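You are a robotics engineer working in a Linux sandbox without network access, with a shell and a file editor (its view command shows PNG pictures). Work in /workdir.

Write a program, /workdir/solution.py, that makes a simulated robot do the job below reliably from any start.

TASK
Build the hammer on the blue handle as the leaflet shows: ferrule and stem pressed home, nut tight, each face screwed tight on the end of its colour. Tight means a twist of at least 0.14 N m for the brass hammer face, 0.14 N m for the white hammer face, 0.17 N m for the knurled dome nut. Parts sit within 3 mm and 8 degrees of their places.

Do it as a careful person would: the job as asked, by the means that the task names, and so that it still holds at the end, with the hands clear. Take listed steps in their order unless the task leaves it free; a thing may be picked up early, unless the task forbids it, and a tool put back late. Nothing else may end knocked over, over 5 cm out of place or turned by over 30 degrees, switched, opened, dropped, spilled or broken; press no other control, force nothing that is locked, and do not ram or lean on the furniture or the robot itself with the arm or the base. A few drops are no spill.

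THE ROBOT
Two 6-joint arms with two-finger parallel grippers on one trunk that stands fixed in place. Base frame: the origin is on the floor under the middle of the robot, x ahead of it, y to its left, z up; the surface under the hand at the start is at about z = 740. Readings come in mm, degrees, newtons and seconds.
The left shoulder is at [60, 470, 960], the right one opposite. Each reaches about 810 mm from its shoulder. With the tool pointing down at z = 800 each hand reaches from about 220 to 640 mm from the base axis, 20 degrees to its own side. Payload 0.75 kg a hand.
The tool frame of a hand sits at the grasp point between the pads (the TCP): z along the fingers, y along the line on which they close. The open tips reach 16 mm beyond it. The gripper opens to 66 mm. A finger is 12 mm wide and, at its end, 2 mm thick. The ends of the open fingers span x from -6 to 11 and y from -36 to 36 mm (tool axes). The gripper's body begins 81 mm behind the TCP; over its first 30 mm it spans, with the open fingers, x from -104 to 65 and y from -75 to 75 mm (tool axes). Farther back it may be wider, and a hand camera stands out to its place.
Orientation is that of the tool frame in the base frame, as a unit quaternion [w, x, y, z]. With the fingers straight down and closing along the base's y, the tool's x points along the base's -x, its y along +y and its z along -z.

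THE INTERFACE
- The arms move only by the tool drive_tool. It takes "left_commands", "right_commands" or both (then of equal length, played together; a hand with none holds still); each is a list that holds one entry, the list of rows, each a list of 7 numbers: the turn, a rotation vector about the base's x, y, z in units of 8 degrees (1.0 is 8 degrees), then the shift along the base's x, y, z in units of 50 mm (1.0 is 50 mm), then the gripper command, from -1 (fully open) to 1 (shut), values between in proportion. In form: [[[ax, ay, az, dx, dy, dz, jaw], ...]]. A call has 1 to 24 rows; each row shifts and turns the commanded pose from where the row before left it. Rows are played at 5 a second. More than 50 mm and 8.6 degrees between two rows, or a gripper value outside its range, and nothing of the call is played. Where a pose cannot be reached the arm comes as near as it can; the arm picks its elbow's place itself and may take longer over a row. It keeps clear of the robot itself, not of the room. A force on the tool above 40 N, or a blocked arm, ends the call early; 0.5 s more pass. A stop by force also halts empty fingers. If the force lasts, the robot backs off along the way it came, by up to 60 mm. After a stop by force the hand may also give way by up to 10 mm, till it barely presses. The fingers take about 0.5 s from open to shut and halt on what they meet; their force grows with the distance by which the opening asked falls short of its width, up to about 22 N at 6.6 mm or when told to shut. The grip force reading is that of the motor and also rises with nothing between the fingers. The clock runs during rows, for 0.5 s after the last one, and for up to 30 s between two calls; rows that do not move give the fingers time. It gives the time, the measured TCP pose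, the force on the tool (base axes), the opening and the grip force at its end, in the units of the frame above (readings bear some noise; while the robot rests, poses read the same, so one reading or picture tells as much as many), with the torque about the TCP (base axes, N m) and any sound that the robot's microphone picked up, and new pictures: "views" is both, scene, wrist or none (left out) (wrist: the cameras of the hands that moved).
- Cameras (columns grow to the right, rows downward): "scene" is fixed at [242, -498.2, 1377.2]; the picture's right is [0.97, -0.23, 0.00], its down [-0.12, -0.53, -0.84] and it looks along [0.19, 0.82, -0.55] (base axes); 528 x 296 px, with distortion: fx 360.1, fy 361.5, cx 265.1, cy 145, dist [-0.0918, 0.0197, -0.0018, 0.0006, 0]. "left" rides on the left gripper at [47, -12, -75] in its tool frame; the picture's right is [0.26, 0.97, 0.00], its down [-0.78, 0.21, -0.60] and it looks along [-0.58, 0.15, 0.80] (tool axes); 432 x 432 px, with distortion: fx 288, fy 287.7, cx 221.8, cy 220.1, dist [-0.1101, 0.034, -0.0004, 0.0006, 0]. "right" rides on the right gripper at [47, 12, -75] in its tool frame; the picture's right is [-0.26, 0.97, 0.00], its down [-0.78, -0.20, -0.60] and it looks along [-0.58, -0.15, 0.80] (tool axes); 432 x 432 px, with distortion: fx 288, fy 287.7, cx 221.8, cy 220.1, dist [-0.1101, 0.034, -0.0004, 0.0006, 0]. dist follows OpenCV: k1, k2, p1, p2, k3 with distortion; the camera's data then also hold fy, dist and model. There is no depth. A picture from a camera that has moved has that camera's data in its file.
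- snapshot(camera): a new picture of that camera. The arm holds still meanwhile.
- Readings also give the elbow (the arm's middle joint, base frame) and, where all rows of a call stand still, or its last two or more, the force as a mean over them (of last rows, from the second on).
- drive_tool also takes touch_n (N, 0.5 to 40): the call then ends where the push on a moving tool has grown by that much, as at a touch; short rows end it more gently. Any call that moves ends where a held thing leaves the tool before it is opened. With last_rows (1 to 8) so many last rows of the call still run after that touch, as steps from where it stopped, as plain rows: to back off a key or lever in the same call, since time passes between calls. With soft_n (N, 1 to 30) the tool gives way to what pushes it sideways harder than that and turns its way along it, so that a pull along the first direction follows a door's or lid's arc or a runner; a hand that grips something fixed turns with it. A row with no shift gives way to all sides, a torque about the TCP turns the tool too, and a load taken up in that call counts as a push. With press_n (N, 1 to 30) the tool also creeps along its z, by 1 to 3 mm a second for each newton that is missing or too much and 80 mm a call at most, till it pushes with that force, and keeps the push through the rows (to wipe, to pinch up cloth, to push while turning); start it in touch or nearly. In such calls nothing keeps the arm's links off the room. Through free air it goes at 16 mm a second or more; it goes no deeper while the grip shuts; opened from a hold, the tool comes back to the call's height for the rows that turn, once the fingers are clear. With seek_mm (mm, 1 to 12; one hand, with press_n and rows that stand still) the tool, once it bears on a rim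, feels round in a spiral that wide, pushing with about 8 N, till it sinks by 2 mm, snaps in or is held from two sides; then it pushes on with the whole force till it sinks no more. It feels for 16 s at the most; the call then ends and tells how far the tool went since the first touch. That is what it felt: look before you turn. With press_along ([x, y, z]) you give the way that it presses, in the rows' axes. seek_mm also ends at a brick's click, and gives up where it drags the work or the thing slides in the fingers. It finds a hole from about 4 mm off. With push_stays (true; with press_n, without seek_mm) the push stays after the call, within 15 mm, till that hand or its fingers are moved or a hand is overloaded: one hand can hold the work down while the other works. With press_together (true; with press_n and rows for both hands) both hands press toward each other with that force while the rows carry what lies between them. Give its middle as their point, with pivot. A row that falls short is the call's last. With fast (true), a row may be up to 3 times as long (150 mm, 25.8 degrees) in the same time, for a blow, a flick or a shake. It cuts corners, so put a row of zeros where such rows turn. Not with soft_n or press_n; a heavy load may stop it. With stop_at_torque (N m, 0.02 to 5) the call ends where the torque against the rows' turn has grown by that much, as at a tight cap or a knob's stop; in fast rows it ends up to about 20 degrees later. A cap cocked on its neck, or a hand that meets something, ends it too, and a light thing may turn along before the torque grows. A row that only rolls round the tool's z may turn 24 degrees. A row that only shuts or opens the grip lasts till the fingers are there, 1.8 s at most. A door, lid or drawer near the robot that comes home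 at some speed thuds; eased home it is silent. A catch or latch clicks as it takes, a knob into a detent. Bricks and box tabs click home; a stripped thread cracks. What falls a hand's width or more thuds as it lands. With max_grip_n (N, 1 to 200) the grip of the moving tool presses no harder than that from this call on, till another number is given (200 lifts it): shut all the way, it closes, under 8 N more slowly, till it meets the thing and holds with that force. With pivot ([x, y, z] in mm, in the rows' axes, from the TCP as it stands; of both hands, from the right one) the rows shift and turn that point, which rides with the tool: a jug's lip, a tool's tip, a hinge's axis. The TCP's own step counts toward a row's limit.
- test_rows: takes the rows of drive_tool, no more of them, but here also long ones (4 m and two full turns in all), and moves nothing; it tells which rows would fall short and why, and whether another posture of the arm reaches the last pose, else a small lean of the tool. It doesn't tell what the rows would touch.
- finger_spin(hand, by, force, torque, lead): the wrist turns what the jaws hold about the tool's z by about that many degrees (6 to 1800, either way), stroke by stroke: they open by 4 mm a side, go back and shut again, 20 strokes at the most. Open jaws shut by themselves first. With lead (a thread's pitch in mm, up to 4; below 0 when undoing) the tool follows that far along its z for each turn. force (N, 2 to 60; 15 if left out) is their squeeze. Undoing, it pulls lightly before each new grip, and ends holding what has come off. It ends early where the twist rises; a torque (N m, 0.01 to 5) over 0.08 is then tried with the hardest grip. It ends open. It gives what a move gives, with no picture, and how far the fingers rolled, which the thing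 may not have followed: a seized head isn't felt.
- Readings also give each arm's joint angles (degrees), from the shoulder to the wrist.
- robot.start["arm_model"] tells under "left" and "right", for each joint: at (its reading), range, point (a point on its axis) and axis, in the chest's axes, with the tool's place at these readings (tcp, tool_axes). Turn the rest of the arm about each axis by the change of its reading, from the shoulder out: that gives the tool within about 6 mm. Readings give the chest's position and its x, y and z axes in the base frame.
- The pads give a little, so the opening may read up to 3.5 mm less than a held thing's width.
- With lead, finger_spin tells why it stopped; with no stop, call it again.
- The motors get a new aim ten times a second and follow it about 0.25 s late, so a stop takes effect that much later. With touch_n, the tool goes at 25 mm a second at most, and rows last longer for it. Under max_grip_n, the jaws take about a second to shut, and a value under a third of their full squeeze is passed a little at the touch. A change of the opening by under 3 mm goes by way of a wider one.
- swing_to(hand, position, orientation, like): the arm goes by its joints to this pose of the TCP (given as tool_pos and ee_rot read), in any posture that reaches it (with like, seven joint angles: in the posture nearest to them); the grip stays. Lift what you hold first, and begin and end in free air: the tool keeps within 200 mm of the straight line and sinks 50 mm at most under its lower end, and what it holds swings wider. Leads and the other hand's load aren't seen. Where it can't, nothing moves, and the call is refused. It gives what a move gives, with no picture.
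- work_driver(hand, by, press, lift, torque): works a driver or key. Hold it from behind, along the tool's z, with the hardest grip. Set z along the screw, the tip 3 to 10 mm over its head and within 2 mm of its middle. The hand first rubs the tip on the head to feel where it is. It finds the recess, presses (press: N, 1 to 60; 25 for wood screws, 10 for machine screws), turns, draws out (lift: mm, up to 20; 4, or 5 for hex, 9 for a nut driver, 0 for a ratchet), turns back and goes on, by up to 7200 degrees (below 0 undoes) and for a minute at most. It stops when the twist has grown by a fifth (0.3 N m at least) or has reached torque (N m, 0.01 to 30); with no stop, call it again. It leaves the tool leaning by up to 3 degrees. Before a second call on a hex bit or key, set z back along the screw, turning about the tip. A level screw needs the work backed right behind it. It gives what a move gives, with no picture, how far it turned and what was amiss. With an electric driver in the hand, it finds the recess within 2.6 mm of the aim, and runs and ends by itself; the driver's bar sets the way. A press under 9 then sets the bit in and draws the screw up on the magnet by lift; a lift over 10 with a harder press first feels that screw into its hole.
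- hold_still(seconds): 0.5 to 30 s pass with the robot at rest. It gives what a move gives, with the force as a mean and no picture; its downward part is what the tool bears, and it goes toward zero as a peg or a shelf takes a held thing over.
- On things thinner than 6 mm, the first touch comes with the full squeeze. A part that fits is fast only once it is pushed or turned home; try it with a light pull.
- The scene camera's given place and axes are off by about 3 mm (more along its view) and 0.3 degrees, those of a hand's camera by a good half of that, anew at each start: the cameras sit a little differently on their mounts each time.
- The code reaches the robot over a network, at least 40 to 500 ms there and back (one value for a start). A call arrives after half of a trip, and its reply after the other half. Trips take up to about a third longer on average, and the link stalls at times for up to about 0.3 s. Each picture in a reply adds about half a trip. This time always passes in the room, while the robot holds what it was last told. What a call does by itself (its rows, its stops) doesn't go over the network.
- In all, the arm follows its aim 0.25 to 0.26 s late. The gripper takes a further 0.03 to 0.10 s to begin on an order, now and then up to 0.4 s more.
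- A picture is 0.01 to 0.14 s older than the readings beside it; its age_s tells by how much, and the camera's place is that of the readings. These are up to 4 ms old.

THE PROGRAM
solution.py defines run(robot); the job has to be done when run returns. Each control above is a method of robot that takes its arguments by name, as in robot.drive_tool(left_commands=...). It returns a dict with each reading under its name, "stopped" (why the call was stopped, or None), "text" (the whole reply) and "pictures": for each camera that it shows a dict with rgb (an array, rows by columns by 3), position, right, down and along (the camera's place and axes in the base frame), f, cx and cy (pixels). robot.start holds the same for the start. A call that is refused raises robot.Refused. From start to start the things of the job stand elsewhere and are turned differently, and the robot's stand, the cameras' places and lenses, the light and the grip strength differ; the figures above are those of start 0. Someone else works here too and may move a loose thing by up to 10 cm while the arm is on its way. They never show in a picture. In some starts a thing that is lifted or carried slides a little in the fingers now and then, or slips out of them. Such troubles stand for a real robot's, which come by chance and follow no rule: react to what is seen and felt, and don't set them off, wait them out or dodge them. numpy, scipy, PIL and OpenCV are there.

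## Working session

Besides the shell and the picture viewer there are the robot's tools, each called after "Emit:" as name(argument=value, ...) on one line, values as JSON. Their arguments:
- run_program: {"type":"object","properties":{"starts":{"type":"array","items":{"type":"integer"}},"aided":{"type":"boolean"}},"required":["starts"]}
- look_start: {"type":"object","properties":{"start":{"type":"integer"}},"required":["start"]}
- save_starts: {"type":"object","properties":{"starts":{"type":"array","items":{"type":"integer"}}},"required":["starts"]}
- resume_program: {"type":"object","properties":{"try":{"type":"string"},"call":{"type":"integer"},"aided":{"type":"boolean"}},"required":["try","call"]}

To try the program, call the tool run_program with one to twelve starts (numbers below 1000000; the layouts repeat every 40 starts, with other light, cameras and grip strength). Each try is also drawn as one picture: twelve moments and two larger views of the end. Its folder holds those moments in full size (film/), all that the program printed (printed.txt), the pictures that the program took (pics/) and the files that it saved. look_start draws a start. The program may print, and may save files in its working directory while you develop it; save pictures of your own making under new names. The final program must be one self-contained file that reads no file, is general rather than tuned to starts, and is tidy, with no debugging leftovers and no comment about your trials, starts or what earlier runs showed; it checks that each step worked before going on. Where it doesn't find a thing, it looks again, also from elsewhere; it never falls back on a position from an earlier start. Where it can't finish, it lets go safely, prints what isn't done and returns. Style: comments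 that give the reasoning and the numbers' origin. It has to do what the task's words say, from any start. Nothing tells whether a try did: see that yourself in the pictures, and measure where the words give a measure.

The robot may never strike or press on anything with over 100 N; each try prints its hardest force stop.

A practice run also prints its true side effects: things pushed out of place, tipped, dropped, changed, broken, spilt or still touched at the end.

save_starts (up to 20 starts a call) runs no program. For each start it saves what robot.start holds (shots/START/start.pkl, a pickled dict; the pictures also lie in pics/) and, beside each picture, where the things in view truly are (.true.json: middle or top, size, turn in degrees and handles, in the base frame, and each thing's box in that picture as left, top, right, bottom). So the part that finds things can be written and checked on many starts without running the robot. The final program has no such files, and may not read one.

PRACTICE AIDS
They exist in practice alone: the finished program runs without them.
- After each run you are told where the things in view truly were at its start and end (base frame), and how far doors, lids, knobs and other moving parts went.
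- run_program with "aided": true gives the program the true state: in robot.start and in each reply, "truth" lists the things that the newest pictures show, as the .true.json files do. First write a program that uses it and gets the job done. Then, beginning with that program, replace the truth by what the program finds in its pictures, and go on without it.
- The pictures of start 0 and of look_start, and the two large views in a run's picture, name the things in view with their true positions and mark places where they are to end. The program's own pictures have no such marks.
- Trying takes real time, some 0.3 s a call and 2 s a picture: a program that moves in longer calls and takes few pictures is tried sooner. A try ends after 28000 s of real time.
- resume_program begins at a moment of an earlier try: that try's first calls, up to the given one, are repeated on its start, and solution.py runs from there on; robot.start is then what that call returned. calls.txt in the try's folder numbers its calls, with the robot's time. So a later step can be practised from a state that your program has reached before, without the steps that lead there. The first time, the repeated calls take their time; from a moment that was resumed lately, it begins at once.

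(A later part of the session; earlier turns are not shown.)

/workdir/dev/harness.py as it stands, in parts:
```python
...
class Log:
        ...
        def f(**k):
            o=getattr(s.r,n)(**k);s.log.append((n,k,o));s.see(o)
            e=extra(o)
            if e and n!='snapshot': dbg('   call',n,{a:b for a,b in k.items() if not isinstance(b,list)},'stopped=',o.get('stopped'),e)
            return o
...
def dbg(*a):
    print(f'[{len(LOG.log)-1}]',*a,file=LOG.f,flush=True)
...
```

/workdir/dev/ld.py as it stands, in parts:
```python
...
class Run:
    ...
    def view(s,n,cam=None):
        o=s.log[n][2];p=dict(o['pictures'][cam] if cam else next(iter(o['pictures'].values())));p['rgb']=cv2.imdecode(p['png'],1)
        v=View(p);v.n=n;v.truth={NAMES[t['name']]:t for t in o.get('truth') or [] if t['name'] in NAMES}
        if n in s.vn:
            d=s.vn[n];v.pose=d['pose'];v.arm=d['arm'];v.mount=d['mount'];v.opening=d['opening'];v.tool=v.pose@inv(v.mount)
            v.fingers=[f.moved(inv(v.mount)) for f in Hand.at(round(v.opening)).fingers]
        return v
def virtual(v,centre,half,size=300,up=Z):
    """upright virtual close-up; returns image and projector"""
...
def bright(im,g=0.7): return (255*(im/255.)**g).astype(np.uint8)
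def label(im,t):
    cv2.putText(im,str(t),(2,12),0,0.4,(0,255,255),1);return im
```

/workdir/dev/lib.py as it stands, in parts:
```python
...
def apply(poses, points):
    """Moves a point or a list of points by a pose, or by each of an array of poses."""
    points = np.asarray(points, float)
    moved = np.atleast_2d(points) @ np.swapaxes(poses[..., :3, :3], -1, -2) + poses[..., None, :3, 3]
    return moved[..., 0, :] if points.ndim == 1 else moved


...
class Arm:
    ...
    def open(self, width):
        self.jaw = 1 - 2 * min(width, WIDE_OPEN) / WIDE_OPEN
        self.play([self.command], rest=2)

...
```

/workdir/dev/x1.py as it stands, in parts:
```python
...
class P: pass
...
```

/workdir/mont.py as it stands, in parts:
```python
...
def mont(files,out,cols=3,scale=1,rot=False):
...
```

```bash
cd /workdir && cat src/f_parts.py src/g_cell.py src/i_handling.py src/j_mounting.py
```

```text
# --------------------------------------------------------------------------------------- parts
# A grip is a part's pose in the tool frame. Its pitch is the hand's lean from the part's axis:
# 0 from above, 180 from below. With an upright grip a part can be mounted or stood down; with
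# an overturned one it is handed to the other hand.

UPRIGHT, OVERTURNED = np.arange(-50, 51, 10), np.r_[-165:-89:15, 90:181:15]


def pitch_of(grip):
    return angle(grip[..., :3, 2], -Z)


class Part:
    """A part of the hammer.

    seat: its pose on the handle. ledges: how far before the seat it can catch on an edge.
    hold: the height and the width of the part where the pads meet it, and how far beyond the TCP that is.
    pose: where it was last seen or left; None while that is unknown.
    """

    def __init__(self, name, shape, seat, ledges, hold, snaps=False, torque=0.0, solids=None):
        self.name, self.shape, self.seat, self.ledges, self.snaps, self.torque = name, shape, seat, ledges, snaps, torque
        self.hold, self.width, self.depth = hold[0] * Z, hold[1], hold[2]
        self.solids = solids or [Solid.cylinder(shape.radius, (0, shape.length))]
        self.skin = np.concatenate([solid.skin(8) for solid in self.solids])
        self.widest = 2 * self.skin[self.skin[:, 2] > hold[0], 0].max()  # what the open fingers pass over
        self.approach = 33 + shape.length - hold[0]  # from so far off the fingertips are well clear of it
        self.pose, self.mounted = None, False
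        # For each way to grip it: the grip, and a cost for how poor it is. Rolls leave its shape as it is.
        if shape is Head:
            self.rolls = np.eye(4)[None]
            ways = [(self.grip(pitch) @ turn(Z, flat), 0) for pitch, flat in grid(UPRIGHT, (90, -90))]
        else:
            self.rolls = turn(Z, np.arange(0, 360, 7.5))
            ways = [(self.grip(pitch), 0.3 * (abs(pitch) > 60)) for pitch in (*UPRIGHT, *OVERTURNED)]
            ways += [(shift(-3 * Z) @ self.grip(pitch), 0) for pitch in OVERTURNED]  # on its side it may squirt out
        if shape not in (Head, STEM):
            ways += [(self.rim_grip(pitch, skew), 1.5 + (skew / 10) ** 2)
                     for pitch, skew in grid((*range(-40, 41, 10), *range(150, 211, 10)), range(-14, 15, 7))]
        self.grips, self.grip_costs = map(np.array, zip(*ways))

    def grip(self, pitch):
        """A part that is to be screwed lies near the axis of the wrist's roll, any other in the pads' middle."""
        aside = 0.8 if pitch == 0 and self.torque else Hand.PAD_X
        return shift((aside, 0, self.depth)) @ turn(Y, 180 + pitch) @ shift(-self.hold)

    def rim_grip(self, pitch, skew):
        """A makeshift to get the part out of a tight spot: the higher fingertip is 5 mm below its rim."""
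        rims = self.shape.outside[self.shape.outside[:, 0] > 0.9 * self.shape.radius, 1]
        height, depth = rims.max() - 3 if pitch < 90 else 3, Hand.TIP - 2 - self.shape.radius * np.radians(abs(skew))
        return shift((Hand.PAD_X, 0, depth)) @ turn(X, skew) @ turn(Y, 180 + pitch) @ shift(-height * Z)


def make_parts():
    """The parts in the leaflet's order. Each seat is the top of what comes before."""
    stem = [Solid.cylinder(7, (0, 30)), Solid.cylinder(13.5, (30, 33)), Solid.cylinder(5, (33, 104))]
    head = [Solid.box((-14, 14), (-25, 25), (0, 26)), Solid.box((-4, 4), (-32, 32), (9, 17))]
    white_end, brass_end = (shift(190.7 * Z) @ end @ shift(Head.SEAT * Z) for end in Head.ends)
    return [Part("ferrule", FERRULE, shift(141.5 * Z), [12], (6.5, 27.9, 13), snaps=True),
            Part("stem", STEM, shift(123.6 * Z), [30], (43, 9.8, 11), snaps=True, solids=stem),
            Part("sleeve", SLEEVE, shift(156.7 * Z), [71, 57], (20, 17, 9)),
            Part("head", Head, shift(190.7 * Z), [37, 23], (13, 28, 7), solids=head),
            Part("nut", NUT, shift(216.7 * Z), [11], (6, 23.7, 12.5), torque=0.17),
            Part("brass face", BRASS_FACE, brass_end, [7.3], (8.7, 28, 10.5), torque=0.14),
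            Part("white face", WHITE_FACE, white_end, [7.3], (8.7, 28, 10.5), torque=0.14)]
# ---------------------------------------------------------------------------------------- cell

class Cell:
    """The robot, and all that is known of what stands round it."""
    # Upper arm upright, forearm level and turned a little inward, hand down: high and out of the way.
    PARK = {"left": (-15, 0, 85, 0, 80, 0), "right": (15, 0, 85, 0, 80, 0)}

    def __init__(self, robot):
        self.robot, self.reply, self.sounds = robot, robot.start, []
        self.parts, self.clutter, self.random = make_parts(), [], np.random.default_rng(0)
        self.handle = np.eye(4)  # it has some play in its block
        self.leaflet = Leaflet.stood(LIP[0][1] + 10)  # as near as it can be, till it is seen
        self.bench = find_bench(View(robot.start["pictures"]["scene"]), 740).pose
        chest = np.array(robot.start["chest position"])
        self.arms = [Arm(self, name, shift(chest + robot.start["arm_model"][name]["point"][1]))
                     for name in ("left", "right")]

    def call(self, control, **arguments):
        try:
            reply = getattr(self.robot, control)(**arguments)
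        except self.robot.Refused as refusal:
            raise Trouble(f"{control} was refused: {refusal}") from refusal
        self.reply = {**self.reply, **reply}
        self.sounds += re.findall("[a-z]+", str(reply.get("heard") or ""))
        return reply

    def loose_solids(self, but=()):
        but = [*but, *[arm.held for arm in self.arms]]
        return self.clutter + [solid.moved(part.pose) for part in self.parts for solid in part.solids
                               if part.pose is not None and not part.mounted and part not in but]

    def hammer_solids(self, before=None):
        """The hammer as it stands, or as it will stand when that part's turn comes."""
        parts = self.parts[:self.parts.index(before)] if before else [part for part in self.parts if part.mounted]
        solids = [Bench.handle, Bench.neck] + [solid.moved(part.seat) for part in parts for solid in part.solids]
        return [solid.moved(self.handle) for solid in solids]

    def surroundings(self, but=(), sink=0.0):
        """All but the hammer and the arms. Fingertips may come nearer to the floors by the sink."""
        deck = Solid.box((-300, 190), (-650, 650), (700, 838)).moved(inv(self.bench))  # carries the arms
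        floors = [floor.moved(shift(-sink * Z)) for floor in Bench.floors]
        return [deck, Leaflet.solid.moved(self.leaflet), *floors, *Bench.fixtures, *self.loose_solids(but)]

    def solids(self):
        return self.surroundings() + self.hammer_solids()

    def park(self, arm):
        if sweep(arm.joints, self.PARK[arm.name]) > 30:
            arm.travel(self.PARK[arm.name])
# ------------------------------------------------------------------------------------ handling

PUT_DOWN_COST, HAND_OVER_COST = 3.0, 4.0
HOVER = 22  # the gap from which a part is brought to the hammer
LIFT = 45  # clears the lip, the block and the parts that lie low
SINK = 9  # so much nearer than to other things the fingertips may come to the floor

Grasp = namedtuple("Grasp", "cost arm grip opening")


def best_seat(arm, part, grip):
    """The cost of mounting the part with this grip, and the part's pose on the hammer that suits best."""
    seats, pitch = arm.cell.handle @ part.seat @ part.rolls[::2], pitch_of(grip)
    if pitch > (56 if not part.torque else 35 if part.shape is NUT else 9):
        return np.inf, None
    home = seats @ inv(grip)
    way = np.array([seats @ shift((part.ledges[0] + HOVER) * Z) @ inv(grip), home, home @ shift(-part.approach * Z)])
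    costs = arm.awkwardness(way, arm.cell.surroundings([part]), part.width + 12) + (pitch / 28) ** 2
    return costs.min(), seats[costs.argmin()]


def later_costs(cell, part):
    """For each arm and each of the part's grips: the cost of mounting it at once, and by the best detour."""
    direct = {arm: np.array([best_seat(arm, part, grip)[0] if cost == 0 else np.inf
                             for grip, cost in zip(part.grips, part.grip_costs)]) for arm in cell.arms}
    pitches, regrasp = pitch_of(part.grips), PUT_DOWN_COST + np.min([*direct.values()])
    return direct, {arm: np.where(pitches < 60, regrasp + (pitches / 50) ** 2,
                                  HAND_OVER_COST + min(direct[arm.other][pitches.argmin()], regrasp)) for arm in cell.arms}


def best_grasp(part, pose, later, solids, every=1):
    """The best way to take the part from that pose, given what each arm's grips cost later on."""
    best = Grasp(np.inf, None, None, None)
    for these, margin, arm in itertools.product((part.grip_costs < 1, part.grip_costs >= 1), (9, 6, 4, 2.5), later):
        costs = later[arm] + part.grip_costs + risk(margin)
        these = these & (costs < best.cost)
        grips = (part.grips[these, None] @ part.rolls[::every]).reshape(-1, 4, 4)
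        tools = pose @ inv(grips)
        lean = angle(tools[:, :3, 2], -Z)
        costs = np.repeat(costs[these], len(part.rolls[::every])) + (lean / 60) ** 2
        tips = apply(tools, grid((-1.2, 8.6), (-part.width / 2, part.width / 2), [Hand.TIP]))
        hopeful = (costs < best.cost) & (lean < 62) & np.all(tips[..., 2] > Bench.height(tips) + 0.3, axis=-1)
        if hopeful.any():
            tools, opening = tools[hopeful], part.widest + 2 * margin
            way = np.array([tools @ shift(-back * Z) for back in (part.approach, 18, 0)] + [shift(LIFT * Z) @ tools])
            costs = costs[hopeful] + arm.awkwardness(way, solids, opening)
            if costs.min() < best.cost:
                best = Grasp(costs.min(), arm, grips[hopeful][costs.argmin()], opening)
    return best


def plan_grasp(cell, part, hammer, at_once=True):
    direct, detour = later_costs(cell, part)
    later = {arm: np.minimum(direct[arm], detour[arm]) if at_once else detour[arm] for arm in cell.arms}
    return best_grasp(part, part.pose, later, cell.surroundings([part], SINK) + hammer)


def take(arm, part, tool):
    """Comes on along the fingers to that pose and shuts them on the part."""
    start, opening, tip = arm.tool, arm.opening, Hand.TIP * Z
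    arm.glide(tool @ shift((22 - part.approach) * Z))
    arm.centre(tip, tool, 1.0, 3)
    arm.glide(tool @ shift(-4 * Z), 5, free=False)
    arm.centre(tip, tool, 0.8, 2)
    arm.glide(tool, free=False)
    arm.centre(tip, tool, 0.8, 3)
    miss = norm(arm.place(tip, tool)[0] - tip)
    if miss < 5:
        arm.open(0)
        if part.width - 4 < arm.opening < part.widest + 4:
            arm.held, arm.grip = part, inv(arm.tool) @ part.pose
            arm.grip[1, 3] = (inv(tool) @ part.pose)[1, 3]  # the fingers draw it to their middle
            return
    found = f"stopped {miss:.0f} mm short of" if miss >= 5 else f"shut to {arm.opening:.0f} mm on"
    arm.open(opening)
    arm.glide(start)
    raise Trouble(f"the {arm.name} hand {found} the {part.name}")


def release(arm):
    part = arm.held
    part.pose = arm.tool @ arm.grip
    arm.open(max(arm.opening, part.widest) + 14)
    arm.held = None
    arm.glide(arm.tool @ shift(-part.approach * Z))


def pick(cell, part, at_once=True):
    """Lifts the part from where it lies, after a last look from just above it."""
    for _ in range(4):
        locate(cell, part)
        _, arm, grip, opening = plan_grasp(cell, part, cell.hammer_solids(), at_once)
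        if arm is None:
            part.pose = None
            raise Trouble(f"neither hand can get at the {part.name}")
        cell.park(arm.other)
        arm.open(opening)
        arm.travel(part.pose @ inv(grip) @ shift(-part.approach * Z))
        if still_there(cell, part, arm.look()):
            take(arm, part, part.pose @ inv(grip))
            arm.glide(shift(LIFT * Z) @ arm.tool)
            arm.sight_load()
            return arm
    raise Trouble(f"the {part.name} is never where it was seen")


def put_down(arm):
    """Stands the part upright on the board, where it can be taken well when its turn comes."""
    cell, part = arm.cell, arm.held
    solids, direct = cell.surroundings([part], SINK) + cell.hammer_solids(part), later_costs(cell, part)[0]
    places = grid(np.arange(BOARD[0][0] + 30, LIP[0][0], 20), np.arange(BOARD[1][0] + 30, BOARD[1][1] - 29, 20), [0])
    places = places[gaps(places + 8 * Z, Bench.fixtures + cell.loose_solids(), 60) > 45]
    poses = (shift(places)[:, None] @ turn(Z, np.arange(0, 360, 30))).reshape(-1, 4, 4)
    tools = poses @ inv(arm.grip)
    way = np.array([shift(LIFT * Z) @ tools, tools, tools @ shift(-part.approach * Z)])
    costs = arm.awkwardness(way, solids, part.widest + 14)
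    some = cell.random.permutation(np.flatnonzero(costs < costs.min() + 1))[:120]
    totals = [costs[k] + best_grasp(part, poses[k], direct, solids, 4).cost for k in some]
    if not np.isfinite(min(totals, default=np.inf)):
        raise Trouble(f"there is no place to stand the {part.name}")
    place = poses[some[np.argmin(totals)]]
    cell.park(arm.other)
    arm.travel(shift(LIFT * Z) @ place @ inv(arm.grip))
    arm.sight_load()
    arm.glide(shift(5 * Z) @ place @ inv(arm.grip))
    arm.advance(arm.grip[:3, 3], place, -3)
    release(arm)
    part.pose = place


def hand_over(giver):
    """The other hand takes the part from above, with its fingers between those of the giver."""
    cell, taker, part = giver.cell, giver.other, giver.held
    grips = part.grip(0) @ part.rolls
    grips = grips[abs((grips @ inv(giver.grip))[:, 1, 1]).argsort()[:2]][cell.random.integers(2, size=2000)]
    middle = apply(inv(cell.bench), cell.random.uniform((300, -80, 880), (480, 80, 1100), (2000, 3)))
    poses = pose(Rotation.random(2000, cell.random).as_matrix(), middle)
    gives, takes, back = poses @ inv(giver.grip), poses @ inv(grips), shift(-part.approach * Z)
    costs = (giver.awkwardness(np.array([gives, gives @ back]), cell.solids(), WIDE_OPEN)
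             + taker.awkwardness(np.array([takes @ back, takes]), cell.solids(), WIDE_OPEN))
    for k in costs.argsort()[:min(50, np.isfinite(costs).sum())]:
        if taker.clearance(taker.calibration.joints(takes[k]), giver.solids(giver.calibration.joints(gives[k]))[-2:]) > 20:
            break
    else:
        raise Trouble(f"the hands cannot meet to pass the {part.name}")
    giver.travel(gives[k])
    giver.sight_load()
    part.pose = giver.tool @ giver.grip
    taker.open(part.widest + 18)
    taker.travel(part.pose @ inv(grips[k]) @ back)
    view = taker.look()
    view.screens = [solid.moved(giver.tool) for solid in Hand.at(round(giver.opening)).fingers]
    fit = search_near(part.shape, part.pose, [view], spread(2, 1.5))
    if fit.support > 0.5:
        part.pose = fit.pose
    take(taker, part, part.pose @ inv(grips[k]))
    release(giver)
    cell.park(giver)
    taker.sight_load()


def holder_of(cell, part):
    return next((arm for arm in cell.arms if arm.held is part), None)


def fetch(cell, part):
    """Gives the arm that holds the part, once one holds it so that it can be mounted."""
    for _ in range(8):
        arm = holder_of(cell, part) or pick(cell, part)
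        if pitch_of(arm.grip) > 65:
            hand_over(arm)
        elif best_seat(arm, part, arm.grip)[0] < np.min([*later_costs(cell, part)[0].values()]) + PUT_DOWN_COST + 2:
            return arm
        else:
            put_down(arm)
    raise Trouble(f"no hand gets a good grip on the {part.name}")


def move_aside(cell, part):
    """Moves a part now if the growing hammer would bar the way to it."""
    arm = holder_of(cell, part)
    if arm is None:
        if part.pose is None or (plan_grasp(cell, part, cell.hammer_solids(part)).cost
                                 <= plan_grasp(cell, part, cell.hammer_solids(), at_once=False).cost + 1):
            return
        arm = pick(cell, part, at_once=False)
    if pitch_of(arm.grip) > 65:
        hand_over(arm)
    put_down(holder_of(cell, part))
# ------------------------------------------------------------------------------------ mounting

def bring(arm):
    """Takes the part in the hand to just before the hammer. Gives its pose on the seat."""
    part = arm.held
    seat = best_seat(arm, part, arm.grip)[1]
    arm.travel(seat @ shift((part.ledges[0] + HOVER) * Z) @ inv(arm.grip))
    arm.sight_load()
    arm.glide(seat @ shift((part.ledges[0] + 5) * Z) @ inv(arm.grip), 5)
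    arm.centre(arm.grip[:3, 3], seat, 0.8, 3)
    return seat


def pass_ledge(arm, seat, ledge):
    """Pecks at an edge, ever wider round the aim, till the part has sunk past it."""
    foot = arm.grip[:3, 3]
    if arm.place(foot, seat)[0][2] > ledge + 8:
        arm.glide(seat @ shift((ledge + 3) * Z) @ inv(arm.grip), 5, free=False)
    arm.advance(foot, seat, ledge - 6)  # about 5 N if it catches
    for count in range(30):
        if arm.place(foot, seat)[0][2] < ledge - 2.5:
            return
        arm.peck(foot, seat @ shift([*arm.cell.random.normal(0, min(0.15 * count, 1.4), 2), 0]), 10)
    raise Trouble(f"the {arm.held.name} does not go on")


def press_home(arm, seat):
    """Presses ever harder till the fit snaps. Parts slide in the fingers from about 15 N on."""
    foot = arm.grip[:3, 3]
    for newtons in (5, 9, 13):
        arm.push(foot, seat, newtons)
        if is_fast(arm.cell):
            break
    arm.push(foot, seat, 0)


def is_fast(cell):
    """A press fit snaps as it takes, and pops if it comes loose again."""
    return cell.sounds.count("snap") > cell.sounds.count("pop")


def slide_on(cell, part):
    arm = fetch(cell, part)
    cell.park(arm.other)
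    seat = bring(arm)
    cell.sounds.clear()
    for ledge in part.ledges:
        pass_ledge(arm, seat, ledge)
    foot = arm.grip[:3, 3]
    if arm.place(foot, seat)[0][2] > 9:
        arm.glide(seat @ shift(3 * Z) @ inv(arm.grip), 5, free=False)
    arm.advance(foot, seat, -4)
    if part.snaps:
        press_home(arm, seat)
    else:
        arm.push(foot, seat, 0)
    release(arm)
    part.pose, part.mounted = seat, True
    arm.look()
```

```bash
cd /workdir && cat dev/harness.py dev/xc.py dev/x7.py dev/ld.py dev/fake.py build.py show.sh sq.py mont.py
```

```text
import pickle, time, traceback, zlib
np.set_printoptions(precision=2,suppress=True,linewidth=220)
NAMES={'hammer ferrule':'ferrule','steel hammer stem':'stem','copper neck sleeve':'sleeve','black hammer head':'head','knurled dome nut':'nut','brass hammer face':'brass face','white hammer face':'white face','drilled hammer handle':'handle','steel holding block':'block'}
def extra(o):
    return ' | '.join(l for l in o['text'].split('\n') if l and not l.startswith(('left_','right_','chest','time_s','left joints','right joints','stops so far')))
class Log:
    def __init__(s,robot):
        s.r=robot;s.start=robot.start;s.Refused=robot.Refused;s.log=[('start',{},robot.start)];s.truth={};s.notes=[];s.see(robot.start);s.f=open('dbg.txt','w');s.t0=time.time()
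    def see(s,o):
        for t in o.get('truth') or []:
            if t['name'] in NAMES: s.truth[NAMES[t['name']]]=dict(t,n=len(s.log)-1)
            if t['name']=='hammer parts board': s.H=np.array(t['centre'])+(10,0,-7)
    def __getattr__(s,n):
        def f(**k):
            o=getattr(s.r,n)(**k);s.log.append((n,k,o));s.see(o)
            e=extra(o)
            if e and n!='snapshot': dbg('   call',n,{a:b for a,b in k.items() if not isinstance(b,list)},'stopped=',o.get('stopped'),e)
            return o
        return f
    def save(s):
        for n,k,o in s.log:
            for p in (o.get('pictures') or {}).values():
                if 'rgb' in p: p['png']=cv2.imencode('.png',np.asarray(p.pop('rgb')))[1]
        pickle.dump((s.log,s.notes),open('log.pkl','wb'))
def dbg(*a):
    print(f'[{len(LOG.log)-1}]',*a,file=LOG.f,flush=True)
def note(kind,**k): LOG.notes.append(dict(k,kind=kind,n=len(LOG.log)-1))
_snap=Arm.snapshot
def snap(self):
    v=_snap(self);v.n=len(LOG.log)-1;note('view',arm=self.name,pose=v.pose,mount=self.mount,opening=self.opening,of=v.n);return v
Arm.snapshot=snap
_sight=Arm.sight_bench
def sight(self,view):
    before=self.calibration.tool(view.joints);n0=len(self.calibration.sightings)
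    fit=_sight(self,view)
    dbg('   sight',self.name,view.n,'n',fit.count,'sup %.2f'%fit.support,'used',len(self.calibration.sightings)-n0,'chg',untwist(inv(before)@self.calibration.tool(view.joints)))
    for v in self.views: note('view',arm=self.name,pose=v.pose,mount=self.mount,of=v.n)
    return fit
Arm.sight_bench=sight
def truth(name):
    t=LOG.truth[name];H=np.array(LOG.H)
    return t['centre']-H
def tr(name):
    if name not in LOG.truth: return ''
    t=LOG.truth[name];return f"TRUTH {name} {truth(name)} tilt {t['tilt']} yaw {t['yaw']}"+('' if t['n']==len(LOG.log)-1 else ' OLD')
_sl=Arm.sight_load
def sl(a):
    f=_sl(a);dbg('inhand',a.name,'at',apply(a.grip,a.held.hold),'pitch %.1f'%pitch_of(a.grip),'w',a.opening,f.count,round(f.support,2),'centre',apply(f.pose,Z*a.held.shape.length/2),'tilt %.1f'%angle(f.pose[:3,2],Z),tr(a.held.name));note('fit',name=a.held.name,pose=f.pose,views=[a.views[-1].n]);return f
Arm.sight_load=sl
def wrap(name,show=lambda r:''):
    f=globals()[name]
    def g(*a,**k):
        dbg('>',name,*[x.name for x in a if hasattr(x,'name')],'t %.0f'%next(o['time_s'] for _,_,o in LOG.log[::-1] if 'time_s' in o));r=f(*a,**k)
        if show(r): dbg('<',name,show(r))
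        return r
    globals()[name]=g
for n_ in ('take','release','put_down','hand_over','bring','pass_ledge','press_home'): wrap(n_)
wrap('plan_grasp',lambda g:f'{g.cost:.1f} {g.arm.name} pitch {pitch_of(g.grip):.0f} open {g.opening:.0f}' if g.arm else 'none')
def checkpoint(cell):
    d=dict(cell={k:v for k,v in cell.__dict__.items() if isinstance(v,np.ndarray)},parts=[(p.pose,p.mounted) for p in cell.parts],truth=LOG.truth,H=getattr(LOG,'H',None),arms=[{**{k:v for k,v in a.__dict__.items() if k not in('cell','calibration','views','held')},'cal':a.calibration.__dict__,'held':a.held.name if a.held else None} for a in cell.arms])
    n=len(LOG.log)-1;pickle.dump(d,open(f'ck{n}.pkl','wb'));dbg('checkpoint',n)
def restore(robot):
    global cell
    import base64;d=pickle.loads(base64.b64decode(CK));cell=object.__new__(Cell);cell.__dict__.update(d['cell'],robot=robot,reply=robot.start,parts=make_parts(),arms=[],sounds=[],clutter=[],random=np.random.default_rng(0))
    LOG.truth={**{k:dict(t,n=-1) for k,t in d['truth'].items()},**LOG.truth};LOG.H=d['H']
    for p,P in zip(cell.parts,d['parts']): p.pose,p.mounted=P
    for s in d['arms']:
        a=object.__new__(Arm);a.__dict__.update(s);a.cell=cell;a.calibration=object.__new__(Calibration);a.calibration.__dict__.update(s['cal']);a.views=deque(maxlen=12);a.held=next((p for p in cell.parts if p.name==s['held']),None);cell.arms.append(a)
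    return cell
_run=globals().get('run')
def run(robot):
    global LOG
    LOG=Log(robot)
    try: globals().get('main',_run)(LOG)
    except Exception: dbg(traceback.format_exc());print(traceback.format_exc().splitlines()[-1])
    finally:
        print('calls',len(LOG.log),'real %.0f cpu %.0f'%(time.time()-LOG.t0,time.process_time()));LOG.save()
def cam_poses(arm,target,dist,elev,azims,rolls=np.arange(-180,180,20)):
    out=[]
    for a in azims:
        d=np.array([np.cos(np.radians(a))*np.cos(np.radians(elev)),np.sin(np.radians(a))*np.cos(np.radians(elev)),np.sin(np.radians(elev))])
        out.append(frame(target+dist*d,-d)@turn(Z,rolls))
    return np.concatenate(out)
def pickview(arm,cams,gap=15):
    q=arm.calibration.joints(cams@inv(arm.mount));q=q[leeway(q)>3]
    if not len(q): return None
    q=q[arm.clearance(q,arm.cell.solids()+arm.other.solids())>gap]
    if not len(q): return None
    return q[sweep(q,arm.joints).argmin()]
def calibrate(cell):
    for a in cell.arms: a.aim(a.joints+a.lead.mean(0))
    for a in cell.arms[::-1]: a.travel(cell.PARK[a.name])
    for a,s in zip(cell.arms,(1,-1)):
        vs=[]
        for t,d,e,az,r in [((-20,90*s,0),400,75,130*s,0),((-20,60*s,0),350,60,150*s,60),((-30,0,0),380,70,100*s,-60),((-40,100*s,0),300,88,100*s,100)]:
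            q=a.calibration.joints(cam_poses(a,np.array(t),d,e,[az-20,az,az+20])@inv(a.mount));q=q[leeway(q)>3]
            q=q[a.clearance(q,cell.solids())>24] if len(q) else q
            if not len(q): dbg('no view');continue
            a.travel(q[abs(q[:,5]-r).argmin()]);vs.append(a.snapshot())
        m0=a.mount;f=a.find_mount(vs);dbg('mount',f.support,untwist(inv(m0)@a.mount))
        for v in vs: a.sight_bench(v)
        dbg(a.calibration.error)
        a.travel(cell.PARK[a.name])

def setup(robot):
    global cell
    cell=Cell(robot);calibrate(cell)
    for p in cell.parts: fromtruth(p)
    vs=[v for a in cell.arms for v in a.views]
    poses=[Leaflet.stood(155,y) for y in range(-6,7,2)];off=grid(range(-30,60,2),range(-40,41,3),[0])
    f=Fit(Leaflet,peaks(scan(Leaflet,poses,off,vs),poses,off,1)[0],vs,spread((3,5,3),(0.5,0.5,2)),(4,3,2));cell.leaflet=f.pose;dbg('leaflet',f.support,untwist(f.pose))
    return cell
def fromtruth(p):
    t=LOG.truth[p.name];p.pose=shift(truth(p.name))@turn(X,180*((p.name=='white face')!=(t['tilt']>150)))@shift(-Z*p.shape.length/2)
def st(a,t=''):
    s=f"{t} {a.name} w {a.opening} F {a.reading('ft_force')} Tq {a.reading('torque')}"
    if a.held is not None: P=a.tool@a.grip;s+=f" part {P[:3,3]} ax {np.degrees(P[:3,2])}"
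    else: s+=f" tool {a.tool[:3,3]}"
    dbg(s)
def locate(cell,p):
    if p.pose is None or norm(apply(p.pose,Z*p.shape.length/2)-truth(p.name))>6 and p.name!='head' and truth(p.name)[2]<30+30*(p.name=='stem'): fromtruth(p)
def still_there(cell,p,v):
    if norm(apply(p.pose,Z*p.shape.length/2)-truth(p.name))>6: return False
    f=search_near(p.shape,p.pose,[v],spread((2,2,0.4),(0.1,0.1,5 if p.name=='head' else .01)));p.pose=f.pose;dbg('seen',p.name,f.move,f.support);return True
def main(robot):
    cell=setup(robot);L,R=cell.arms
    for p in cell.parts[1:]: move_aside(cell,p)
    for p in cell.parts[:4]: slide_on(cell,p);dbg(tr(p.name),tr('handle'))
    checkpoint(cell)
    a=fetch(cell,cell.parts[4]);cell.park(a.other);bring(a);st(a);checkpoint(cell)
import sys; sys.path.insert(0,'/workdir/dev')
from lib import *
import pickle,glob
from mont import mont
np.set_printoptions(precision=2,suppress=True,linewidth=220)
NAMES={'hammer ferrule':'ferrule','steel hammer stem':'stem','copper neck sleeve':'sleeve','black hammer head':'head','knurled dome nut':'nut','brass hammer face':'brass face','white hammer face':'white face','drilled hammer handle':'handle','steel holding block':'block'}
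class Run:
    def __init__(s,name):
        s.name=name;s.log,s.notes=pickle.load(open(f'/workdir/runs/{name}/log.pkl','rb'))
        s.vn={}
        for n in s.notes:
            if n['kind']=='view': s.vn[n['of']]={**s.vn.get(n['of'],{}),**n}
    def view(s,n,cam=None):
        o=s.log[n][2];p=dict(o['pictures'][cam] if cam else next(iter(o['pictures'].values())));p['rgb']=cv2.imdecode(p['png'],1)
        v=View(p);v.n=n;v.truth={NAMES[t['name']]:t for t in o.get('truth') or [] if t['name'] in NAMES}
        if n in s.vn:
            d=s.vn[n];v.pose=d['pose'];v.arm=d['arm'];v.mount=d['mount'];v.opening=d['opening'];v.tool=v.pose@inv(v.mount)
            v.fingers=[f.moved(inv(v.mount)) for f in Hand.at(round(v.opening)).fingers]
        return v
def virtual(v,centre,half,size=300,up=Z):
    """upright virtual close-up; returns image and projector"""
    F=frame(v.eye,centre-v.eye,np.cross(centre-v.eye,up)+1e-6);d=norm(centre-v.eye)
    g=(np.arange(size)+.5)/size*2*half-half;xx,yy=np.meshgrid(g,g)
    px=v.project(apply(F,np.stack([xx,yy,0*xx+d],-1).reshape(-1,3))).reshape(size,size,2).astype(np.float32)
    im=cv2.remap(v.rgb,px[...,0],px[...,1],cv2.INTER_CUBIC)[...,::-1].copy()
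    def pr(P):
        c=apply(inv(F),P);return (c[...,:2]/c[...,2:]*d+half)/(2*half)*size-.5
    return im,pr
def dots(im,px,col=(0,255,0)):
    for u,w in np.rint(px).astype(int):
        if 0<=u<im.shape[1] and 0<=w<im.shape[0]: im[w,u]=col
    return im
def bright(im,g=0.7): return (255*(im/255.)**g).astype(np.uint8)
def label(im,t):
    cv2.putText(im,str(t),(2,12),0,0.4,(0,255,255),1);return im
from dev.ld import *
import json,types
def fake(start):
    r=types.SimpleNamespace(start=pickle.load(open(f'/workdir/shots/{start}/start.pkl','rb')))
    c=Cell(r);c.parts=make_parts();return c
def grip_of(part,phi,cx=3,k=0):
    h,d=part.holds[k];return shift([cx,0,d])@turn(Y,180+np.asarray(phi))@shift(-h*Z)
SEATS=[141.5,123.6,156.7,190.7,216.7]
def truths(start):
    out={}
    for f in sorted(glob.glob(f'/workdir/shots/{start}/pics/*.true.json')):
        d=json.load(open(f))
        for t in (d if isinstance(d,list) else d.get('things',d.get('truth'))):
            out[NAMES.get(t['name'],t['name'])]=t
    H=np.array(out['handle']['centre'])*[1,1,0]+[0,0,754]
    for t in out.values(): t['c']=t['centre']-H
    return out
def setposes(c,s):
    t=truths(s)
    for p in c.parts:
        d=t[p.name];C=d['c'];tilt=d['tilt'] if p.name!='head' else 0
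        out=np.array([-1.,0,0]) if C[0]<-135 and abs(C[1])<230 else np.array([0,np.sign(C[1]),0])
        if C[0]>115: out=-X
        ax=np.cross(Z,out)
        if p.name=='sleeve' and tilt>60: ax=out
        p.pose=shift(C)@turn(ax,tilt)@turn(X,180*(p.name=='white face'))@shift(-Z*p.shape.length/2);p.t=tilt
    c.leaflet=Leaflet.stood(150)
    if 'hammer leaflet' in t:
        l=t['hammer leaflet'];c.leaflet=shift(Y*l['c'][1])@Leaflet.stood(l['c'][0]-96.5,l['yaw']+90)
import sys,glob
parts=[open(f).read().strip('\n') for f in sorted(glob.glob('/workdir/src/*.py'))]
lib='\n\n\n'.join(parts)+'\n'
open('/workdir/dev/lib.py','w').write(lib)
if len(sys.argv)>1 and sys.argv[1]=='lib': sys.exit()
import base64
extra=''.join('\n\n'+(open(f).read() if f.endswith('.py') else 'CK=%r'%base64.b64encode(open(f,'rb').read())) for f in (['/workdir/dev/harness.py']+sys.argv[1:] if len(sys.argv)>1 else []))
compile(lib+extra,'solution.py','exec')
open('/workdir/solution.py','w').write(lib+extra)
# usage: show.sh RUNPREFIX [first-call] [width]
for r in runs/$1*; do echo "== $r"; python3 sq.py $r/dbg.txt | grep -v '> plan_grasp\|^~\|^File\|^try' | awk -v n=${2:-0} '{if (match($0,/^\[[0-9]+\]/)) k=substr($0,2,RLENGTH-2)+0; if (k>=n) print}' | cut -c1-${3:-170}; done
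import re,sys
for l in open(sys.argv[1] if '/' in sys.argv[1] else f'runs/{sys.argv[1]}/dbg.txt'):
    if 'sight' in l and len(sys.argv)<3: continue
    l=re.sub(r' @\d+ \{\}| T \[[^]]*\]|call drive_tool \{\} stopped= None','',l)
    l=re.sub(r'-?\d+\.\d\d+',lambda m:m[0] if abs(float(m[0]))<1 else '%.1f'%float(m[0]),l)
    print(re.sub(r' +',' ',l).replace('[ ','[').replace(' ]',']').replace('-0. ','0 ').replace('. ',' ').replace('.]',']').strip()[:420])
import sys,cv2,numpy as np,os
def mont(files,out,cols=3,scale=1,rot=False):
    ims=[]
    for f in files:
        im=cv2.imread(f) if isinstance(f,str) else f
        if rot: im=im[::-1,::-1].copy()
        im=cv2.resize(im,None,fx=scale,fy=scale,interpolation=cv2.INTER_CUBIC if scale>1 else cv2.INTER_AREA)
        if isinstance(f,str): cv2.putText(im,os.path.basename(f)[:-4],(3,14),0,0.5,(0,255,0),1)
        ims.append(im)
    h=max(i.shape[0] for i in ims);w=max(i.shape[1] for i in ims)
    rows=-(-len(ims)//cols)
    o=np.zeros((rows*h,cols*w,3),np.uint8)
    for k,i in enumerate(ims): o[k//cols*h:k//cols*h+i.shape[0],k%cols*w:k%cols*w+i.shape[1]]=i
    cv2.imwrite(out,o)
if __name__=='__main__':
    mont(sys.argv[5:],sys.argv[1],int(sys.argv[2]),float(sys.argv[3]),int(sys.argv[4]))
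```

```bash
cd /workdir && rm -f v/* && cat > t.py <<'E'
from dev.ld import *
ims=[]
for name in ['026_start13','026_start17','012_start0','012_start19']:
    r=Run(name)
    c=np.array([42,-135,15.])
    best=[]
    for n in r.vn:
        d=r.vn[n];P=d['pose']
        dist=norm(P[:3,3]-c)
        loc=apply(inv(P),c)
        if loc[2]>0 and abs(loc[0]/loc[2])<0.6 and -0.65<loc[1]/loc[2]<0.35: best.append((dist,n))
    for dist,n in sorted(best)[:3]:
        v=r.view(n);im,pr=virtual(v,c,50,380);ims.append(label(bright(im),f'{name} {n} d{dist:.0f} eye{(v.eye-c).round()}'))
mont(ims,'v/a.png',4)
E
python3 t.py
```

```text
(no output)
```

View /workdir/v/a.png

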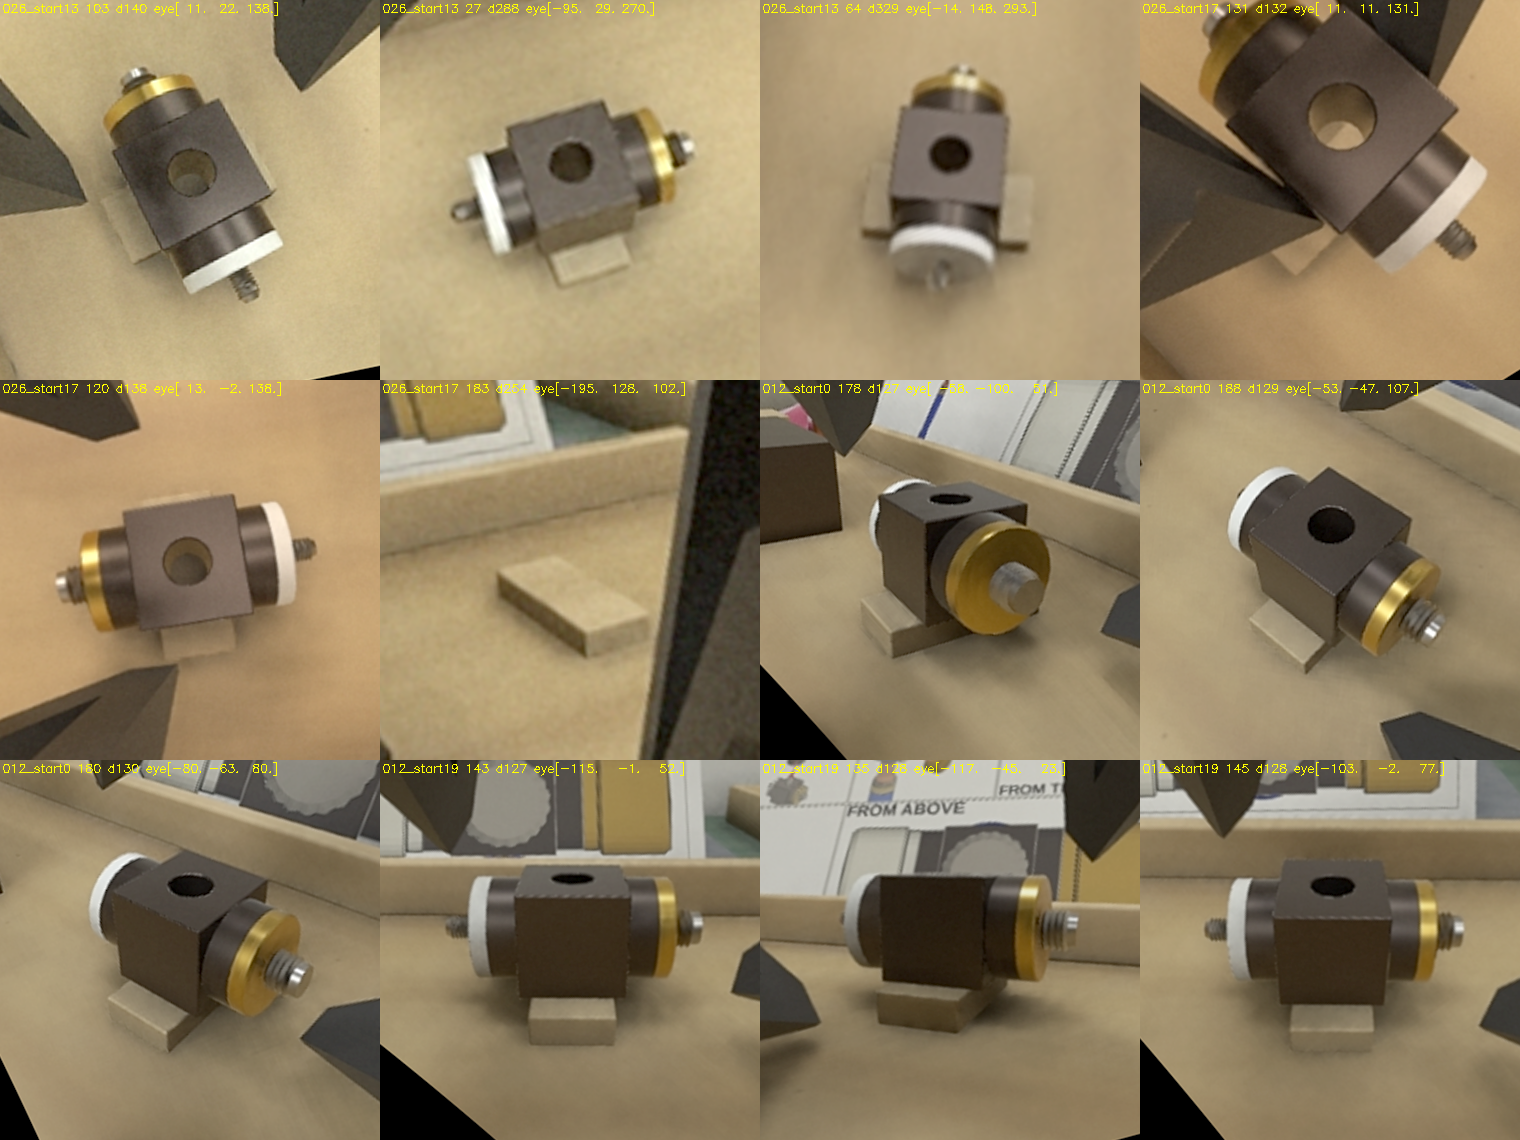

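```bash
cd /workdir
cat > t.py <<'E'
from dev.ld import *
import re
for name in ['026_start13','026_start17','026_start21']:
  try: r=Run(name)
  except Exception as e: continue
  takes=[(int(m[1]),m[2],m[3]) for m in re.finditer(r'\[(\d+)\] > take (\w+) (\w+)',open(f'runs/{name}/dbg.txt').read())]
  for n,arm,part in takes:
    s=[]
    for k in range(n,n+12):
        c,a,o=r.log[k]
        if c!='drive_tool': 
            continue
        rows=np.array(a[arm+'_commands'][0])
        s.append('%.1f(%+.1f)'%(o[arm+'_tool_pos'][2]-754,rows[:,5].sum()*50))
        if rows[-1,6]>0.9: break
    print(name,arm,part,' '.join(s))
E
python3 t.py; ls runs | tail -8
```

```text
026_start13 left ferrule 31.3(-22.3) 18.1(-12.0) 14.4(-4.0) 14.3(+0.0)
026_start13 left stem 124.5(-23.2) 58.1(-67.2) 53.6(-3.9) 53.4(+0.0)
026_start13 left sleeve 50.7(-17.5) 50.6(-0.2) 49.2(-0.2) 49.2(+0.0) 29.8(-21.3) 28.3(-0.2) 23.5(-8.1) 22.3(+0.0)
026_start13 right head 49.9(-24.5) 28.5(-16.9) 29.4(+0.4) 29.5(+0.0) 26.0(-5.6) 26.1(+0.3) 26.1(+0.1) 26.0(+0.1) 26.0(+0.0)
026_start17 left ferrule 34.9(-19.6) 34.6(+0.2) 34.6(+0.2) 34.9(-0.2) 24.3(-11.7) 19.6(-7.1) 19.4(+0.1) 19.3(+0.1) 19.4(+0.1) 19.5(+0.0)
026_start17 left stem 120.8(-22.1) 120.0(+0.3) 58.9(-64.4) 58.1(-0.3) 56.6(-0.2) 53.9(-3.2) 53.1(+0.2) 53.1(+0.0)
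026_start17 left sleeve 51.0(-21.1) 50.5(+0.1) 48.5(-0.2) 31.6(-19.8) 30.6(+0.3) 30.4(+0.2) 27.0(-4.6) 27.5(+0.5) 27.3(+0.0)
026_start17 right head 39.9(-20.1) 40.5(+0.3) 21.9(-18.0) 22.2(+0.3) 20.6(-4.6) 20.5(+0.2) 20.5(+0.2) 20.5(+0.2) 20.6(+0.0)
026_start17 left head 27.7(-20.0) 28.3(+0.6) 10.9(-16.7) 11.0(+0.5) 11.1(-8.4) 11.0(-0.5) 11.0(-0.3) 11.0(-0.3) 10.6(+0.0)
026_start17 left nut 36.0(-19.6) 36.9(+0.4) 36.9(-0.2) 36.8(-0.2) 18.9(-16.9) 19.0(+0.3) 16.6(-4.3) 16.6(+0.2) 16.3(+0.2) 16.3(+0.0)
021_start21
022_start21
023_start21
024_start61
025_start13
025_start17
026_start13
026_start17
```

```bash
cd /workdir && bash show.sh 026_start17 20 200 | head -70; grep -h -o "heard[^|]*" runs/0*/dbg.txt | sort | uniq -c
```

```text
== runs/026_start17
[27] mount 0.9156875063725421 [2.0 0.61 -0.58 -0.09 -0.22 0.09]
[27] [1.4 -0.54 -11.1 0.36 0.02 -0.44 -0.11 -0.27 -0.01 2.5 -0.25 0.58 -0.09 0.42 -1.2 -0.14 0.02 0]
[28] leaflet 0.9727736740829416 [183.6 -11.7 -4.9 -0.07 29.6 0.55]
[28] < plan_grasp 1.1 left pitch 20 open 28
[28] < plan_grasp 4.0 left pitch 0 open 28
[28] < plan_grasp 1.3 left pitch 20 open 41
[28] < plan_grasp 4.1 left pitch 0 open 41
[28] < plan_grasp 5.2 right pitch 20 open 46
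[28] < plan_grasp 5.2 right pitch 20 open 46
[28] < plan_grasp 1.4 left pitch 20 open 42
[28] < plan_grasp 4.3 left pitch 10 open 42
[28] < plan_grasp 0.5 right pitch 0 open 46
[28] < plan_grasp 3.5 right pitch 0 open 46
[28] < plan_grasp 4.8 right pitch 180 open 46
[28] < plan_grasp 4.8 right pitch 180 open 46
[28] < plan_grasp 1.3 left pitch 10 open 46
[31] seen ferrule [0.03 0.1 -0.44 0 -0.04 -0] 0.59994114684176
[31] > take left ferrule t 76
[43] inhand left at [3.4 0.18 11.5] pitch 10.3 w 26.3 105 0.89 centre [54.1 119.1 46.3] tilt 1.0 TRUTH ferrule [54 119 46] tilt 1 yaw 36.0
[43] > bring left t 90
[45] inhand left at [3.3 0.2 11.7] pitch 9.9 w 26.3 105 0.91 centre [-4.2 0.26 178.9] tilt 0.4 TRUTH ferrule [-3 0 179] tilt 1 yaw 66.0
[49] > pass_ledge left t 100
[51] heard: snap
[51] > press_home left t 103
[53] > release left t 107
[56] TRUTH ferrule [0 0 147] tilt 0 yaw 66.0 TRUTH handle [0 0 79] tilt 0 yaw -90.0
[56] < plan_grasp 1.0 left pitch 20 open 28
[59] seen stem [-0.27 0.54 0.36 -0.04 -0.12 0] 0.7911132418664605
[59] > take left stem t 117
[69] inhand left at [3.1 0.14 11.4] pitch 20.0 w 8.5 129 0.88 centre [-133.8 148.7 98.8] tilt 0.2 TRUTH stem [-133 148 98] tilt 0 yaw -91.0
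[69] > bring left t 132
[71] inhand left at [3.8 0.15 13.3] pitch 20.0 w 8.5 130 0.82 centre [-0.94 1.3 221.7] tilt 0.3 TRUTH stem [0 1 220] tilt 0 yaw 163.0
[75] > pass_ledge left t 142
[78] heard: snap
[78] > press_home left t 147
[80] > release left t 151
[83] TRUTH stem [0 1 175] tilt 0 yaw 162.0 TRUTH handle [0 1 79] tilt 0 yaw -90.0
[83] < plan_grasp 1.1 left pitch 20 open 41
[86] seen sleeve [-0.31 0.96 0.25 -0.06 -0.02 0] 0.854971711197896
[86] > take left sleeve t 162
[97] inhand left at [3.8 0.1 8.8] pitch 20.6 w 16.6 98 0.82 centre [-31.1 222.4 62.5] tilt 0.4 TRUTH sleeve [-31 221 62] tilt 0 yaw 47.0
[97] > bring left t 176
[99] inhand left at [4.2 0.16 8.6] pitch 19.5 w 16.6 100 0.84 centre [0.22 -0.05 266.0] tilt 1.0 TRUTH sleeve [1 0 265] tilt 1 yaw -71.0
[102] > pass_ledge left t 186
[108] > pass_ledge left t 200
[113] > release left t 210
[116] TRUTH sleeve [0 1 174] tilt 0 yaw -71.0 TRUTH handle [0 1 79] tilt 0 yaw -90.0
[116] < plan_grasp 5.1 right pitch 20 open 46
[120] seen head [-0.52 -0.53 -1.9 -0.01 -0.01 1.1] 0.7365302542231823
[120] > take right head t 223
[131] inhand right at [2.3 -0.55 6.9] pitch 20.0 w 27.8 266 0.73 centre [36.2 -137.9 52.9] tilt 1.1 TRUTH head [37 -137 54] tilt 89 yaw -147.0
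[131] > put_down right t 237
[133] inhand right at [0.45 -0.19 9.6] pitch 20.7 w 27.8 266 0.72 centre [-104.1 -139.9 53.9] tilt 0.9 TRUTH head [-105 -139 56] tilt 93 yaw 166.0
[135] > release right t 245
[137] < plan_grasp 2.2 left pitch 30 open 46
[142] seen head [3.5 -1.1 -1.7 0.05 0.03 0.91] 0.7014804787453068
[142] > take left head t 261
[153] inhand left at [2.4 0.39 6.8] pitch 29.3 w 27.8 221 0.75 centre [-104.1 -133.1 44.0] tilt 0.8 TRUTH head [-103 -133 45] tilt 91 yaw 120.0
[153] > bring left t 275
[157] inhand left at [2.3 0.31 7.0] pitch 30.4 w 27.8 222 0.77 centre [3.9 1.7 261.9] tilt 2.0 TRUTH head [5 1 263] tilt 91 yaw 48.0
[159] > pass_ledge left t 291
[160] > pass_ledge left t 293
[164] > release left t 299
[167] TRUTH head [1 0 204] tilt 90 yaw 128.0 TRUTH handle [0 0 79] tilt 0 yaw -90.0
[167] checkpoint 167
[167] < plan_grasp 1.3 left pitch 20 open 42
[171] seen nut [0.42 -0.32 0.6 0 -0.02 0] 0.8075780774514143
[171] > take left nut t 312
[183] inhand left at [3.5 0.11 12.3] pitch 19.6 w 22.6 60 0.84 centre [-87.8 -41.6 52.5] tilt 0.7 TRUTH nut [-88 -41 52] tilt 0 yaw 44.0
      5 heard: pop
     17 heard: snap
      1 heard: snap, snap
      1 heard: snap, thud
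      1 heard: thud
      2 heard: thud 
```

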